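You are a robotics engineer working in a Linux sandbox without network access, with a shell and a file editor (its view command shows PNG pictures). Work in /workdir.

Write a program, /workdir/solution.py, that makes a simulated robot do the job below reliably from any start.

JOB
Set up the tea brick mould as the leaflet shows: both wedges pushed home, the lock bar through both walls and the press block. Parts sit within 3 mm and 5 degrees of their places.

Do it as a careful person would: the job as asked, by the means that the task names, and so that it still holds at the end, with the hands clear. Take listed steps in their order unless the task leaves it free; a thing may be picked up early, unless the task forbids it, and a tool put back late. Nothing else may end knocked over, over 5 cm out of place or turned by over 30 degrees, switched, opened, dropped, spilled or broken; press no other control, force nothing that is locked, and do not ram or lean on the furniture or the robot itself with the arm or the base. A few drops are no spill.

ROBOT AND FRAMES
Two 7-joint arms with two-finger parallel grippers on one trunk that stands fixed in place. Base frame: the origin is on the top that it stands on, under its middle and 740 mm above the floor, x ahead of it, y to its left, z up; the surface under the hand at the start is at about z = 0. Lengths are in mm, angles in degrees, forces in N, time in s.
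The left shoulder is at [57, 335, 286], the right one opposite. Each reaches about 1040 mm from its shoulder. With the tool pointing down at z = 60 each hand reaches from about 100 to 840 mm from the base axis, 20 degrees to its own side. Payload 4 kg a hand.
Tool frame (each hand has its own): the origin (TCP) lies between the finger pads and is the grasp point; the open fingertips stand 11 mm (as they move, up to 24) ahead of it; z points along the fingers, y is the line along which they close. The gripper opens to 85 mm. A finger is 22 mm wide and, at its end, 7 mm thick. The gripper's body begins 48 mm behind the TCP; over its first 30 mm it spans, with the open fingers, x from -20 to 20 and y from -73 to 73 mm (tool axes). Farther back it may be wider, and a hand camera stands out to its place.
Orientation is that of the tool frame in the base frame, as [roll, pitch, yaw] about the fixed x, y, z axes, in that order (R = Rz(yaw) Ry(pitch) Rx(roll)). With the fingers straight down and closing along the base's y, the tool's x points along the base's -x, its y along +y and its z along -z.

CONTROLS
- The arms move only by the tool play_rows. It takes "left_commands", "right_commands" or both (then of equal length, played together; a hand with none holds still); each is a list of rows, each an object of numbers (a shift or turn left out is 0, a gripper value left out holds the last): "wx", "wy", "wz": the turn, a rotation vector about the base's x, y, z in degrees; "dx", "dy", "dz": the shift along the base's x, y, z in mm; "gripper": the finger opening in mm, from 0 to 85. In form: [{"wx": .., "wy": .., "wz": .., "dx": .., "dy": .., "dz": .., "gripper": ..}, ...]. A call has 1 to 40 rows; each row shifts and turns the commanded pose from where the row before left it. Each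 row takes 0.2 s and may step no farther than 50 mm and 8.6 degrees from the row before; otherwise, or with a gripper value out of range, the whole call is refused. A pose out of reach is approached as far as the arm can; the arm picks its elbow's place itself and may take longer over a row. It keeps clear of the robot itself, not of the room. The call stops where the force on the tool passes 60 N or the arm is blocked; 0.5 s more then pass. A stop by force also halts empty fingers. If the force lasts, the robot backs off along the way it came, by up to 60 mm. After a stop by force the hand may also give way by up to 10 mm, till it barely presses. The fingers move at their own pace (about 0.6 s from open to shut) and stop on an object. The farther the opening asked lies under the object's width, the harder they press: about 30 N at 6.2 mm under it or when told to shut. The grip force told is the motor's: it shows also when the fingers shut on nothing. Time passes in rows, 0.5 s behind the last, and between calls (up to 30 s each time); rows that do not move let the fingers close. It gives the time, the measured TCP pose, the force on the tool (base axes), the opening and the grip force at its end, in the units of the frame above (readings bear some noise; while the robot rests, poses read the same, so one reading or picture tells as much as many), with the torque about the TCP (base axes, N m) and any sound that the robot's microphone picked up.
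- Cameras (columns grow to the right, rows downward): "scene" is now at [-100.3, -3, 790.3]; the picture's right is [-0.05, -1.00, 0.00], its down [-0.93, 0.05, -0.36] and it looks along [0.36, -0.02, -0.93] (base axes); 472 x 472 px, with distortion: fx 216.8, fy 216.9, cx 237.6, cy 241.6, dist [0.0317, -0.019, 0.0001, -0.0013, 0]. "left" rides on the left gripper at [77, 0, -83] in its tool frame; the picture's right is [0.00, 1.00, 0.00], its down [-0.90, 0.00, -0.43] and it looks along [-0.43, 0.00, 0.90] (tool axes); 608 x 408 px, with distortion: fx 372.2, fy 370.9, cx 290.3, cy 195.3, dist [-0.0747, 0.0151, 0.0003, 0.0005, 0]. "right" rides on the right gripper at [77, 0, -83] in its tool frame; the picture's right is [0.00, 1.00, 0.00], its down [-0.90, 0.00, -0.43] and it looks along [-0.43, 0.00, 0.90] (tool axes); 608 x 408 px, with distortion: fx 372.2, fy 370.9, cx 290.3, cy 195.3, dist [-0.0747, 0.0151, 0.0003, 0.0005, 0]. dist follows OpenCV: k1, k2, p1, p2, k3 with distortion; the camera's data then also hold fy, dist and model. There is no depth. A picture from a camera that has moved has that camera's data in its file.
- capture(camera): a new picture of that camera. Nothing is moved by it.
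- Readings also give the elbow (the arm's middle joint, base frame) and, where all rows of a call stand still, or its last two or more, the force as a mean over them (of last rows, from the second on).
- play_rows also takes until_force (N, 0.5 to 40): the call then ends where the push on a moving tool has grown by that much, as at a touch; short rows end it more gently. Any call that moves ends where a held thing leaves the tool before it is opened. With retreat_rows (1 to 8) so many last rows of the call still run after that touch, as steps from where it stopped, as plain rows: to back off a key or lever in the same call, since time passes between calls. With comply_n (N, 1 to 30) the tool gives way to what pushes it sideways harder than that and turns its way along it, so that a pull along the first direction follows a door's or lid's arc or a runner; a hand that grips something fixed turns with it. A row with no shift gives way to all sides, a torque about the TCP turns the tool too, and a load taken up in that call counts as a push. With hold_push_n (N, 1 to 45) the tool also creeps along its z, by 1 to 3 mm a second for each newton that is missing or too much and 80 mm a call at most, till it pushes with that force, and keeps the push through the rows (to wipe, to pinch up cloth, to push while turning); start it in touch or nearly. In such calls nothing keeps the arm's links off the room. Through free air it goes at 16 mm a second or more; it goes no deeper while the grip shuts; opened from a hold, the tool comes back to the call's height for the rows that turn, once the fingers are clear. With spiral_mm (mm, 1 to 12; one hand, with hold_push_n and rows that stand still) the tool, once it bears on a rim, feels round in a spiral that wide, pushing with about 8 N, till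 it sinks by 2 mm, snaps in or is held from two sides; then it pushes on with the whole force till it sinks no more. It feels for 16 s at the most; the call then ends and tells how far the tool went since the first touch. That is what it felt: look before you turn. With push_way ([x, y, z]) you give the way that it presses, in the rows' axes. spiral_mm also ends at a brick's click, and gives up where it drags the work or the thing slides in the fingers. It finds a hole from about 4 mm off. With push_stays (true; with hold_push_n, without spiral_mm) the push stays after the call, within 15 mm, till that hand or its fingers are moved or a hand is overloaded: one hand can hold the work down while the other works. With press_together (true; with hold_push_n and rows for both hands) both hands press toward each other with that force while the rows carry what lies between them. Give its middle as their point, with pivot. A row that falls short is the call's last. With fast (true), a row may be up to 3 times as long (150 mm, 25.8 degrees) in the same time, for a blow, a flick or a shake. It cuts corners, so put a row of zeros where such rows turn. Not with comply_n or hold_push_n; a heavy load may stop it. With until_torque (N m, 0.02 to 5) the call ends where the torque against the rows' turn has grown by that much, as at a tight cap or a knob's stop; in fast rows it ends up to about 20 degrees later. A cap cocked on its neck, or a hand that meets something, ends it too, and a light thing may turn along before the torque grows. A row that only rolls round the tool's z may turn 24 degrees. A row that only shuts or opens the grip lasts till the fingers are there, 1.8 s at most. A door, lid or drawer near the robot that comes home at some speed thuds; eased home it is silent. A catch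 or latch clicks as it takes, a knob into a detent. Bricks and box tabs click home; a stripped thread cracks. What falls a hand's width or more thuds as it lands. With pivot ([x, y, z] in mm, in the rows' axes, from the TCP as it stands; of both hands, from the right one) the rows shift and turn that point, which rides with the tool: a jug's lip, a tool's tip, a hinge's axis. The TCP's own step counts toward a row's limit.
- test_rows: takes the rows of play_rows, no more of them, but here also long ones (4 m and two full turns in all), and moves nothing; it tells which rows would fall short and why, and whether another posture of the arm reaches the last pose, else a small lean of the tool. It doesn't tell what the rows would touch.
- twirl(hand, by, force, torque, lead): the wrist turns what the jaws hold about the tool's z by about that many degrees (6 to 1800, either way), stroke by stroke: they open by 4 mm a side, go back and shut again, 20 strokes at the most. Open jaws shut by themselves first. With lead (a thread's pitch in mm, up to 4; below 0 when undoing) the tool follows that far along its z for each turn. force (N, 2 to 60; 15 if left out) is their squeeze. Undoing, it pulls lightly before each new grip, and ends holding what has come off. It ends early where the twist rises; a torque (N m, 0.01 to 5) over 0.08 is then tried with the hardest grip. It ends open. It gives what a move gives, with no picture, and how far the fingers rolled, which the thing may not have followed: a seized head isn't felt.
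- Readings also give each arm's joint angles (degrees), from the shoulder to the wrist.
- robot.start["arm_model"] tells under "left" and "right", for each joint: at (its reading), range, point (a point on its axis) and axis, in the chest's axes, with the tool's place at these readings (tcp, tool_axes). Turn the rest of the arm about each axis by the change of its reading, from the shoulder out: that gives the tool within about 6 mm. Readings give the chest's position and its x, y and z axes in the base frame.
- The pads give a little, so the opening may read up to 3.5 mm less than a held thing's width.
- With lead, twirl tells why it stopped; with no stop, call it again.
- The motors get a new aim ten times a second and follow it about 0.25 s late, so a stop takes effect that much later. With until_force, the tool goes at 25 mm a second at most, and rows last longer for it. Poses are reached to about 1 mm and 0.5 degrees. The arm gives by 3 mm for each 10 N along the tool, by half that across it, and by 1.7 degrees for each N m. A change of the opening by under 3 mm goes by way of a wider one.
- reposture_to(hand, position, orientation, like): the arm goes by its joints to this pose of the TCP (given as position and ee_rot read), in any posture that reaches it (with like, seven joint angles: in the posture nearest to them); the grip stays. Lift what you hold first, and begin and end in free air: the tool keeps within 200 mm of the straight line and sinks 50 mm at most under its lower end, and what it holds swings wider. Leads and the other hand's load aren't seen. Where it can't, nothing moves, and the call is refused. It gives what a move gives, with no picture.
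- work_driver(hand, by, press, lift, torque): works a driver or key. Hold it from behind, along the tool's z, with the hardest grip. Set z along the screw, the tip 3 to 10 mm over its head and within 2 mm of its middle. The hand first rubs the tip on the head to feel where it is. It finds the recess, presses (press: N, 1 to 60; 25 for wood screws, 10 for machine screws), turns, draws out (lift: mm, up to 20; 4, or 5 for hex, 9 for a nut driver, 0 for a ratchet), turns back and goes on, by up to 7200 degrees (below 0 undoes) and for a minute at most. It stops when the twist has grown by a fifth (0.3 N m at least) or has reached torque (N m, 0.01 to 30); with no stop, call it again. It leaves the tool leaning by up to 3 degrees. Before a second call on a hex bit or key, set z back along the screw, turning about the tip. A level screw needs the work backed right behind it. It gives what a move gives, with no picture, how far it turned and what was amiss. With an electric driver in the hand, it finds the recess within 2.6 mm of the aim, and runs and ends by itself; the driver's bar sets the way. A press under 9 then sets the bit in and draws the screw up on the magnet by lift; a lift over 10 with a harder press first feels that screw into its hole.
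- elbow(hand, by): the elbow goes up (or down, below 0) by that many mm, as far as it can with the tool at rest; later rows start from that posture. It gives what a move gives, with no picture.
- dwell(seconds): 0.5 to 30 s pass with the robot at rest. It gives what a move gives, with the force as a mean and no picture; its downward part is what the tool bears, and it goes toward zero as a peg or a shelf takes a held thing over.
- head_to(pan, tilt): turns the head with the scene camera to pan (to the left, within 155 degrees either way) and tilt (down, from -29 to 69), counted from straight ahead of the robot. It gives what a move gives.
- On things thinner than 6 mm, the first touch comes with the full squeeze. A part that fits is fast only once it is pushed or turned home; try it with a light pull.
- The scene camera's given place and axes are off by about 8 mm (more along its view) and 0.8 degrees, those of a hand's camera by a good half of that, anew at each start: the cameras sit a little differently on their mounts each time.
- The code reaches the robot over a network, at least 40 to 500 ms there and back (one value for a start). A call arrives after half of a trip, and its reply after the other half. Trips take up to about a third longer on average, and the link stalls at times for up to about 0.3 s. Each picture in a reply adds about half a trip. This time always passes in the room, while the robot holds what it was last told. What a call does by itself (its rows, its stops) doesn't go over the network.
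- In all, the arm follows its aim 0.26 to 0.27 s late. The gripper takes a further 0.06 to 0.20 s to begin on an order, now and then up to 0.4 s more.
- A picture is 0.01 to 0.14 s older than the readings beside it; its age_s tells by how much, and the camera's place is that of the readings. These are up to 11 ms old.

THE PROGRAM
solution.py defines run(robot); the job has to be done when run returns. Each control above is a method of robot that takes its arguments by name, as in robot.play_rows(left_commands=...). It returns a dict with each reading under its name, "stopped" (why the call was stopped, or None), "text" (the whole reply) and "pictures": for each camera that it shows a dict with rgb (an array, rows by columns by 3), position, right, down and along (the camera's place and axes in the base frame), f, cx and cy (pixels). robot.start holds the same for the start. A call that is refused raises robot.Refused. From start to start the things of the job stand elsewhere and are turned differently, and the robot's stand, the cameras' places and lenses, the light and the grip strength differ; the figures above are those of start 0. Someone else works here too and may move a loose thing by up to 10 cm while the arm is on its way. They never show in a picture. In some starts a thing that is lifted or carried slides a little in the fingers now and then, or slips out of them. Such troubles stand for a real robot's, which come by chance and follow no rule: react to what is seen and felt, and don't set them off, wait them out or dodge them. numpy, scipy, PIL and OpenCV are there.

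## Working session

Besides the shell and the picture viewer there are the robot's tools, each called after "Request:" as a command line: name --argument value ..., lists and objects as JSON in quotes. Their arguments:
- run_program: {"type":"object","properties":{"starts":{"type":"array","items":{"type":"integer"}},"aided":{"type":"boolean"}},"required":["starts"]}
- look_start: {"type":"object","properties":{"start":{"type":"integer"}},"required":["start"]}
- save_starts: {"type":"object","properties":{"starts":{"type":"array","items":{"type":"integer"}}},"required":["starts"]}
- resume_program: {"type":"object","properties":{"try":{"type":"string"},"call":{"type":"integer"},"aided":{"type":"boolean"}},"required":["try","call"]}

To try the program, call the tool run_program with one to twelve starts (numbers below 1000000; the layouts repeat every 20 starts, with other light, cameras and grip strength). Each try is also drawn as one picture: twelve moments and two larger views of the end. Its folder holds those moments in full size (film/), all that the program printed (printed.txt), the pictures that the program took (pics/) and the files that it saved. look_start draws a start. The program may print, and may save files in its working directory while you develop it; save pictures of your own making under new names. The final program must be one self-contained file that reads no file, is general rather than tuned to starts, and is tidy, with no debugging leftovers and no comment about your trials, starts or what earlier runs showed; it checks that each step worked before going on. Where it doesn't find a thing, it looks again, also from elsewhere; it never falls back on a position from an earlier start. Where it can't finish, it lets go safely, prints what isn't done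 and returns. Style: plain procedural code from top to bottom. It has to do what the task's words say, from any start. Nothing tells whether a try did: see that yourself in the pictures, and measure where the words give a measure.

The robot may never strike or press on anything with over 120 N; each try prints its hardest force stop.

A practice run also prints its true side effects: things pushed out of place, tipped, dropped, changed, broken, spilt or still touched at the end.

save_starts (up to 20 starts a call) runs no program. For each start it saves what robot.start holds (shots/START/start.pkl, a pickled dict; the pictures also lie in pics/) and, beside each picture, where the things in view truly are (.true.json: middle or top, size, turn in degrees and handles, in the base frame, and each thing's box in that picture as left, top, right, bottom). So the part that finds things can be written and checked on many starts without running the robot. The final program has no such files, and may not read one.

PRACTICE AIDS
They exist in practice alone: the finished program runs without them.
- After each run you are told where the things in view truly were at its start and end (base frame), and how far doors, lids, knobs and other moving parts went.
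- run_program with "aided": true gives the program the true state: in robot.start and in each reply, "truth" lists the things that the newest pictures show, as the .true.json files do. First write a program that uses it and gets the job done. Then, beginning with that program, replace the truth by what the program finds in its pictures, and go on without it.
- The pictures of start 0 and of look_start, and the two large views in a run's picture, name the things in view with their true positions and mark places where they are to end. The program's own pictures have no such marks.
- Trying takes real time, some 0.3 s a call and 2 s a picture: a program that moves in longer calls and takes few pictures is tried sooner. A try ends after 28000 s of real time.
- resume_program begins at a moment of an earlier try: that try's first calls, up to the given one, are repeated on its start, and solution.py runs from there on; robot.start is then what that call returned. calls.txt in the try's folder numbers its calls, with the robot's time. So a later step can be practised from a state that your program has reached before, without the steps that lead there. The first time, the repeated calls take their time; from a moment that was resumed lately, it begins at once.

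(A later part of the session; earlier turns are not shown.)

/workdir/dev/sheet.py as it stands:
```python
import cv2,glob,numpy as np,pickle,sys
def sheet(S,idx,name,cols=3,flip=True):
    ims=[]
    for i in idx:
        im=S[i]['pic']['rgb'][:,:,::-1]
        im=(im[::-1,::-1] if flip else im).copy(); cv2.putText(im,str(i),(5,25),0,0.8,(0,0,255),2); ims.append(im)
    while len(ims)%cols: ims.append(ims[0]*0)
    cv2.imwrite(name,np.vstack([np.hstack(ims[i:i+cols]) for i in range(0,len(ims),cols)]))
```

Request:
run_program --starts '[0,2,3]' --aided true

```text
start 0: the program ran to its end; ended at 32 s after 13 calls; force stops 0; side effects: none; picture: runs/008_start0/film.png
truly, at the start (base frame, mm): iron mould bed middle [194.0, 90.0, 19.0], turned 112.0 degrees; brass pattern plate middle [262.0, 268.0, 6.0], turned 53.0 degrees; long mould wall middle [364.0, 216.0, 36.0], turned -86.0 degrees; short mould wall middle [455.0, 310.0, 18.0], turned -59.0 degrees; dark wedge middle [410.0, 252.0, 19.0], turned 59.0 degrees; long mould wall middle [329.0, -112.0, 36.0], turned -96.0 degrees; short mould wall middle [386.0, -220.0, 18.0], turned 173.0 degrees; dark wedge middle [87.0, -236.0, 19.0], turned -134.0 degrees; press block middle [147.0, -75.0, 31.0], turned -179.0 degrees; steel lock bar middle [350.0, 43.0, 5.0], turned -158.0 degrees; brick mould leaflet middle [544.0, 60.0, 133.0], turned -90.0 degrees
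truly, at the end (base frame, mm): iron mould bed middle [194.0, 90.0, 19.0], turned 112.0 degrees; brass pattern plate middle [262.0, 268.0, 6.0], turned 53.0 degrees; long mould wall middle [364.0, 216.0, 36.0], turned -86.0 degrees; short mould wall middle [455.0, 310.0, 18.0], turned -59.0 degrees; dark wedge middle [410.0, 252.0, 19.0], turned 59.0 degrees; long mould wall middle [329.0, -112.0, 36.0], turned -96.0 degrees; short mould wall middle [386.0, -220.0, 18.0], turned 173.0 degrees; dark wedge middle [87.0, -236.0, 19.0], turned -134.0 degrees; press block middle [147.0, -75.0, 31.0], turned -179.0 degrees; steel lock bar middle [350.0, 43.0, 5.0], turned -158.0 degrees
repost left [ 0.3  0.1 -0.1] [-45. -20.   0. 105. -14.  80.  46.] [-48.5, -19.9, -1.8, 105.3, -15.2, 80.9, 47.2] 8.2 None
repost right [-0.   0.6  0.2] [-45. -20.   0. 105. -14.  80.  46.] [-46.0, -20.0, -0.7, 105.3, -14.2, 80.6, 45.9] 13.9 None
repost left [-0.5 -0.4  0.1] [ 56. -13.   0. 101.  17.  81. -57.] [56.8, -13.3, 0.3, 101.3, 17.1, 81.2, -57.6] 20.1 None
repost left [-0.4 -0.2 -0.1] [-45. -20.   0. 105. -14.  80.  46.] [-46.7, -20.1, -0.6, 105.5, -14.8, 80.6, 46.5] 26.2 None
repost right [-0.3 -0.2 -0.6] [ 56. -13.   0. 101.  17.  81. -57.] [55.9, -13.5, 0.0, 101.5, 16.7, 80.8, -57.2] 32.3 None

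start 2: the program ran to its end; ended at 39 s after 13 calls; force stops 0; side effects: none; picture: runs/008_start2/film.png
truly, at the start (base frame, mm): iron mould bed middle [330.0, -112.0, 19.0], turned 107.0 degrees; brass pattern plate middle [138.0, 71.0, 6.0], turned -93.0 degrees; long mould wall middle [357.0, 71.0, 36.0], turned -72.0 degrees; short mould wall middle [433.0, 133.0, 18.0], turned -74.0 degrees; dark wedge middle [280.0, 30.0, 19.0], turned 127.0 degrees; long mould wall middle [410.0, -328.0, 36.0], turned -91.0 degrees; short mould wall middle [267.0, -445.0, 18.0], turned 132.0 degrees; dark wedge middle [204.0, -328.0, 19.0], turned 54.0 degrees; press block middle [55.0, -174.0, 31.0], turned 31.0 degrees; steel lock bar middle [452.0, -19.0, 5.0], turned -4.0 degrees; brick mould leaflet middle [598.0, -72.0, 133.0], turned -88.0 degrees; flask collar middle [350.0, -585.0, 15.0], turned -90.0 degrees; bamboo flask cap middle [375.0, -685.0, 17.0], turned -90.0 degrees; grip sleeve middle [255.0, -665.0, 28.0], turned -90.0 degrees; tea flask leaflet middle [539.0, -800.0, 133.0], turned -90.0 degrees; glass flask middle [295.0, -800.0, 60.0], turned -90.0 degrees
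truly, at the end (base frame, mm): iron mould bed middle [330.0, -112.0, 19.0], turned 107.0 degrees; brass pattern plate middle [138.0, 71.0, 6.0], turned -93.0 degrees; long mould wall middle [357.0, 71.0, 36.0], turned -72.0 degrees; short mould wall middle [433.0, 133.0, 18.0], turned -74.0 degrees; dark wedge middle [280.0, 30.0, 19.0], turned 127.0 degrees; long mould wall middle [410.0, -328.0, 36.0], turned -91.0 degrees; short mould wall middle [267.0, -445.0, 18.0], turned 132.0 degrees; dark wedge middle [204.0, -328.0, 19.0], turned 54.0 degrees; press block middle [55.0, -174.0, 31.0], turned 31.0 degrees; steel lock bar middle [452.0, -19.0, 5.0], turned -4.0 degrees; tea tin lid middle [290.0, 690.0, 81.0], turned 90.0 degrees
repost left [0.2 0.3 0.3] [-45. -20.   0. 105. -14.  80.  46.] [-46.3, -19.8, -0.5, 105.2, -14.5, 80.8, 46.3] 8.5 None
repost right [ 0.1 -0.4  0. ] [-45. -20.   0. 105. -14.  80.  46.] [-46.0, -19.8, -0.2, 105.2, -14.5, 80.7, 46.4] 19.5 None
repost left [ 0.4 -0.4  0. ] [ 56. -13.   0. 101.  17.  81. -57.] [56.5, -13.0, 0.5, 101.0, 16.8, 81.4, -57.2] 26.2 None
repost left [ 0.2  0.5 -0.1] [-45. -20.   0. 105. -14.  80.  46.] [-46.6, -19.7, -0.7, 105.2, -14.6, 80.8, 46.6] 32.6 None
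repost right [ 0.7  0.3 -0.4] [ 56. -13.   0. 101.  17.  81. -57.] [57.1, -13.2, 1.1, 101.1, 16.7, 81.2, -57.1] 39.0 None

start 3: the program ran to its end; ended at 35 s after 13 calls; force stops 0; side effects: none; picture: runs/008_start3/film.png
truly, at the start (base frame, mm): iron mould bed middle [214.0, 427.0, 19.0], turned -77.0 degrees; brass pattern plate middle [133.0, 651.0, 6.0], turned 40.0 degrees; long mould wall middle [350.0, 634.0, 36.0], turned -98.0 degrees; short mould wall middle [422.0, 506.0, 18.0], turned -110.0 degrees; dark wedge middle [274.0, 605.0, 19.0], turned 166.0 degrees; long mould wall middle [283.0, 189.0, 36.0], turned -62.0 degrees; short mould wall middle [163.0, 559.0, 18.0], turned 71.0 degrees; dark wedge middle [430.0, 445.0, 19.0], turned -177.0 degrees; press block middle [127.0, 139.0, 31.0], turned -33.0 degrees; steel lock bar middle [352.0, 423.0, 5.0], turned 12.0 degrees; flask collar middle [350.0, -85.0, 15.0], turned -90.0 degrees; bamboo flask cap middle [375.0, -185.0, 17.0], turned -90.0 degrees; grip sleeve middle [255.0, -165.0, 28.0], turned -90.0 degrees; tea flask leaflet middle [539.0, -300.0, 133.0], turned -90.0 degrees; glass flask middle [295.0, -300.0, 60.0], turned -90.0 degrees
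truly, at the end (base frame, mm): iron mould bed middle [214.0, 427.0, 19.0], turned -77.0 degrees; brass pattern plate middle [133.0, 651.0, 6.0], turned 40.0 degrees; long mould wall middle [350.0, 634.0, 36.0], turned -98.0 degrees; short mould wall middle [422.0, 506.0, 18.0], turned -110.0 degrees; dark wedge middle [274.0, 605.0, 19.0], turned 166.0 degrees; long mould wall middle [283.0, 189.0, 36.0], turned -62.0 degrees; short mould wall middle [163.0, 559.0, 18.0], turned 71.0 degrees; dark wedge middle [430.0, 445.0, 19.0], turned -177.0 degrees; press block middle [127.0, 139.0, 31.0], turned -33.0 degrees; steel lock bar middle [352.0, 423.0, 5.0], turned 12.0 degrees; grip sleeve middle [255.0, -165.0, 28.0], turned -90.0 degrees; glass flask middle [295.0, -300.0, 60.0], turned -90.0 degrees; bamboo flask cap middle [375.0, -185.0, 17.0], turned -90.0 degrees; flask collar middle [350.0, -85.0, 15.0], turned -90.0 degrees; tea flask leaflet middle [539.0, -300.0, 133.0], turned -90.0 degrees; brick mould leaflet middle [594.0, 459.0, 133.0], turned -87.0 degrees
repost left [ 0.1 -0.2 -0.3] [-45. -20.   0. 105. -14.  80.  46.] [-46.6, -19.9, -0.9, 105.3, -14.5, 80.7, 46.2] 10.7 None
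repost right [0.1 0.2 0. ] [-45. -20.   0. 105. -14.  80.  46.] [-46.8, -20.0, -0.7, 105.4, -14.8, 80.6, 46.8] 16.1 None
repost left [0.2 0.  0.1] [ 56. -13.   0. 101.  17.  81. -57.] [56.2, -13.3, 0.3, 101.2, 16.6, 81.1, -56.9] 22.5 None
repost left [ 0.2 -0.3  0.1] [-45. -20.   0. 105. -14.  80.  46.] [-46.9, -19.8, -0.9, 105.2, -14.7, 80.9, 46.5] 28.7 None
repost right [-0.4  0.1  0.2] [ 56. -13.   0. 101.  17.  81. -57.] [56.1, -13.4, 0.2, 101.2, 16.6, 81.1, -57.1] 35.0 None
```

```bash
cd /workdir; ls runs; python - <<'E'
import sys; sys.path.insert(0,'dev')
from sheet import *
S=[]
for f in sorted(glob.glob('runs/0*/shots.pkl'))[-3:]:
    d=pickle.load(open(f,'rb'))['shots']; S+=[d[0],d[2],d[3],d[1]]
sheet(S,[0,4,8,1,5,9,2,6,10,3,7,11],'pics/s1.png',flip=False)
E
```

```text
002_start1
003_start1
004_start1
005_start1
006_start1
007_start1
008_start0
008_start2
008_start3
```

View /workdir/pics/s1.png

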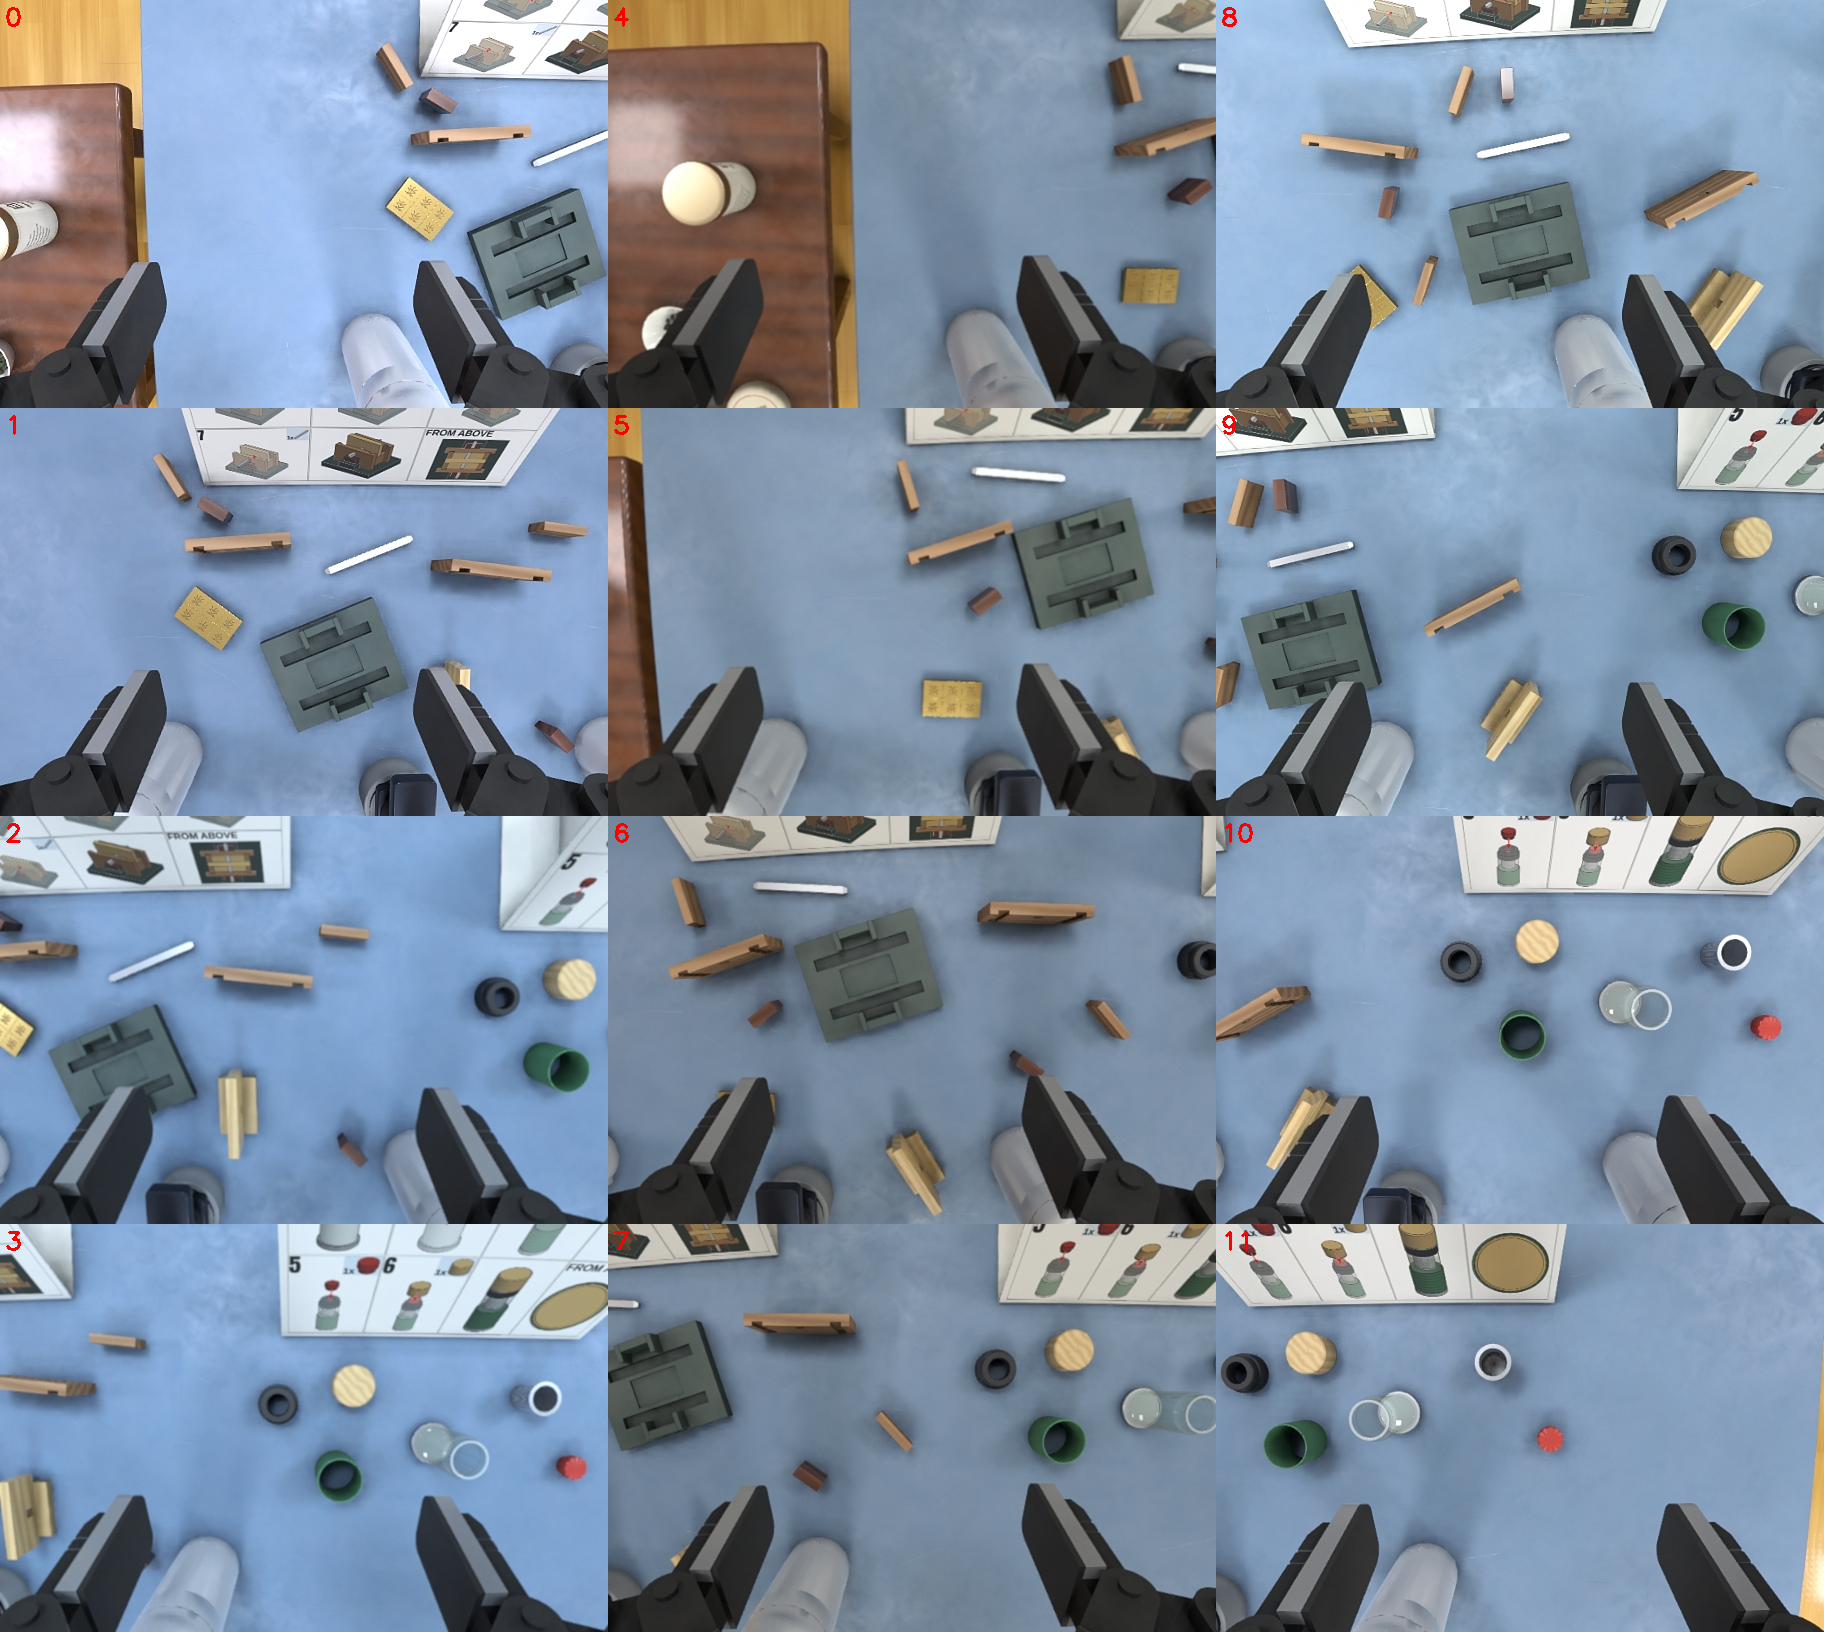

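```bash
cd /workdir && ls && ls dev runs pics && cat dev/lib0.py && cat solution.py | tail -50
```

```text
dev
dump.py
pics
runs
shots
solution.py
start0
dev:
g1.py
geo.py
kin.py
lib0.py
m1.pkl
m2.pkl
m2.py
measure.py
sheet.py

pics:
bed.png
fit0.png
fit1.png
fit10.png
fit11.png
fit12.png
fit13.png
fit14.png
fit15.png
fit16.png
fit17.png
fit18.png
fit19.png
fit2.png
fit20.png
fit21.png
fit22.png
fit23.png
fit24.png
fit25.png
fit26.png
fit27.png
fit28.png
fit29.png
fit3.png
fit30.png
fit31.png
fit32.png
fit4.png
fit5.png
fit6.png
fit7.png
fit8.png
fit9.png
leaf0.png
leaf1.png
leaf2.png
leaf_all.png
m0.png
m1.png
s1.png
s2.png

runs:
002_start1
003_start1
004_start1
005_start1
006_start1
007_start1
008_start0
008_start2
008_start3
import numpy as np, pickle, json
from scipy.spatial.transform import Rotation as Rot
S = {}
SHOTS = []
SH = {'left': np.array([60, 330, 285.8]), 'right': np.array([60, -330, 285.8])}
def wrap(a): return (a+180) % 360-180
def Rz(a): return Rot.from_euler('z', a, degrees=True).as_matrix()
def Ry(a): return Rot.from_euler('y', a, degrees=True).as_matrix()
def pose(hand):
    r = S['r']
    return np.array(r[hand+'_position'], float), Rot.from_euler('xyz', r[hand+'_ee_rot'], degrees=True).as_matrix()
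def down(yaw=0, pitch=0):
    return Rz(yaw) @ Ry(-pitch) @ np.diag([-1., 1, -1])
def ik(hand, p, R):
    w = p - 309.4*R[:, 2] - SH[hand]
    d = np.linalg.norm(w); a, b = 420.8, 314.4
    c = (d*d-a*a-b*b)/(2*a*b)
    if abs(c) > 1: return None
    q4 = np.degrees(np.arccos(c))
    az = np.degrees(np.arctan2(w[1], w[0]))
    q2 = np.degrees(np.arccos(w[2]/d) - np.arccos((a*a+d*d-b*b)/(2*a*d)))
    M = (Rz(az) @ Ry(q2+q4)).T @ R @ np.diag([-1., -1, 1])
    t5, q6, t7 = Rot.from_matrix(M).as_euler('ZYZ', degrees=True)
    if abs(t5) > 90: t5, q6, t7 = wrap(t5+180), -q6, wrap(t7+180)
    s = 1 if hand == 'left' else -1
    return np.array([-s*az, q2, 0, q4, s*t5, q6, s*t7])
def feasible(hand, p, R):
    q = ik(hand, p, R)
    return q is not None and 15 < q[3] < 139 and abs(q[5]) < 110 and abs(q[6]) < 165 and abs(q[6]+q[4]) < 165
def rows_to(p0, R0, p, R, step=45, turn=8):
    w = Rot.from_matrix(R @ R0.T).as_rotvec(degrees=True)
    d = np.array(p, float) - p0
    n = int(max(1, np.ceil(np.linalg.norm(d)/step), np.ceil(np.linalg.norm(w)/turn)))
    return [dict(dx=d[0]/n, dy=d[1]/n, dz=d[2]/n, wx=w[0]/n, wy=w[1]/n, wz=w[2]/n) for _ in range(n)]
def go(robot, hand, p, R, grip=None, step=45, rest=3, say=True, **kw):
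    p0, R0 = pose(hand)
    rows = rows_to(p0, R0, p, R, step) + [dict(dx=0) for _ in range(rest)]
    if grip is not None:
        for r in rows: r['gripper'] = grip
    while rows:
        r = robot.play_rows(**{hand+'_commands': rows[:40]}, **kw)
        S['r'] = r
        rows = rows[40:]
    p1, R1 = pose(hand)
    if say: print('go', hand, np.round(p,1), 'err', np.round(p1-p,2), np.round(Rot.from_matrix(R1@R.T).as_rotvec(degrees=True),2), r['stopped'], r[hand+'_joint angles'], r['time'])
    return r
def repost(robot, hand, p, R):
    q = ik(hand, np.array(p, float), R)
    r = robot.reposture_to(hand=hand, position=[float(v) for v in p], orientation=[float(v) for v in Rot.from_matrix(R).as_euler('xyz', degrees=True)], like=[float(v) for v in q])
    S['r'] = r
    p1, R1 = pose(hand)
    print('repost', hand, np.round(p1-p, 1), np.round(q), r[hand+'_joint angles'], r['time'], r['stopped'])
def shoot(robot, hand, tag):
    c = robot.capture(camera=hand)
    SHOTS.append(dict(tag=tag, hand=hand, pic=c['pictures'][hand], pose=pose(hand), joints=S['r'][hand+'_joint angles'], opening=S['r'][hand+'_opening']))
def look(robot, hand, target, R, dist, tag=''):
    al = R @ np.array([-0.4313, 0, 0.9022])
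    p = np.array(target, float) - al*dist - R @ np.array([77, 0, -83.])
    hi = np.array([p[0], p[1], 200.])
    if not feasible(hand, p, R) or not feasible(hand, hi, R):
        print('skip', tag); return False
    p0, R0 = pose(hand)
    go(robot, hand, [p0[0], p0[1], 200], R0, rest=0, say=False)
    try:
        repost(robot, hand, hi, R)
    except robot.Refused as e:
        print('refused', e); return False
    go(robot, hand, p, R)
    go(robot, hand, p, R)
    shoot(robot, hand, tag)
    return True
    p0, R0 = pose(hand)
    rows = rows_to(p0, R0, p, R, step) + [dict(dx=0) for _ in range(rest)]
    if grip is not None:
        for r in rows: r['gripper'] = grip
    while rows:
        r = robot.play_rows(**{hand+'_commands': rows[:40]}, **kw)
        S['r'] = r
        rows = rows[40:]
    p1, R1 = pose(hand)
    if say: print('go', hand, np.round(p,1), 'err', np.round(p1-p,2), np.round(Rot.from_matrix(R1@R.T).as_rotvec(degrees=True),2), r['stopped'], r[hand+'_joint angles'], r['time'])
    return r
def repost(robot, hand, p, R):
    q = ik(hand, np.array(p, float), R)
    r = robot.reposture_to(hand=hand, position=[float(v) for v in p], orientation=[float(v) for v in Rot.from_matrix(R).as_euler('xyz', degrees=True)], like=[float(v) for v in q])
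    S['r'] = r
    p1, R1 = pose(hand)
    print('repost', hand, np.round(p1-p, 1), np.round(q), r[hand+'_joint angles'], r['time'], r['stopped'])
def shoot(robot, hand, tag):
    c = robot.capture(camera=hand)
    SHOTS.append(dict(tag=tag, hand=hand, pic=c['pictures'][hand], pose=pose(hand), joints=S['r'][hand+'_joint angles'], opening=S['r'][hand+'_opening']))
def look(robot, hand, target, R, dist, tag=''):
    al = R @ np.array([-0.4313, 0, 0.9022])
    p = np.array(target, float) - al*dist - R @ np.array([77, 0, -83.])
    hi = np.array([p[0], p[1], 200.])
    if not feasible(hand, p, R) or not feasible(hand, hi, R):
        print('skip', tag); return False
    p0, R0 = pose(hand)
    go(robot, hand, [p0[0], p0[1], 200], R0, rest=0, say=False)
    try:
        repost(robot, hand, hi, R)
    except robot.Refused as e:
        print('refused', e); return False
    go(robot, hand, p, R)
    go(robot, hand, p, R)
    shoot(robot, hand, tag)
    return True
def run(robot):
    S['r'] = robot.start
    for h in ('left', 'right'):
        p, R = pose(h)
        go(robot, h, [p[0], p[1], 400], R, rest=0, say=False)
    R = down(180, -20)
    def view(h, x, y):
        repost(robot, h, np.array([x, y, 520.]) - R @ np.array([77, 0, -83.]), R)
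        shoot(robot, h, 'survey')
    view('left', 330, 450); view('right', 330, -450)
    c = robot.capture(camera='scene')
    view('left', 330, 150); view('left', 330, 450); SHOTS.pop()
    view('right', 330, -150)
    pickle.dump(dict(shots=SHOTS, scene=c['pictures']['scene'], truth=c['truth'] + robot.start['truth']), open('shots.pkl', 'wb'))
```

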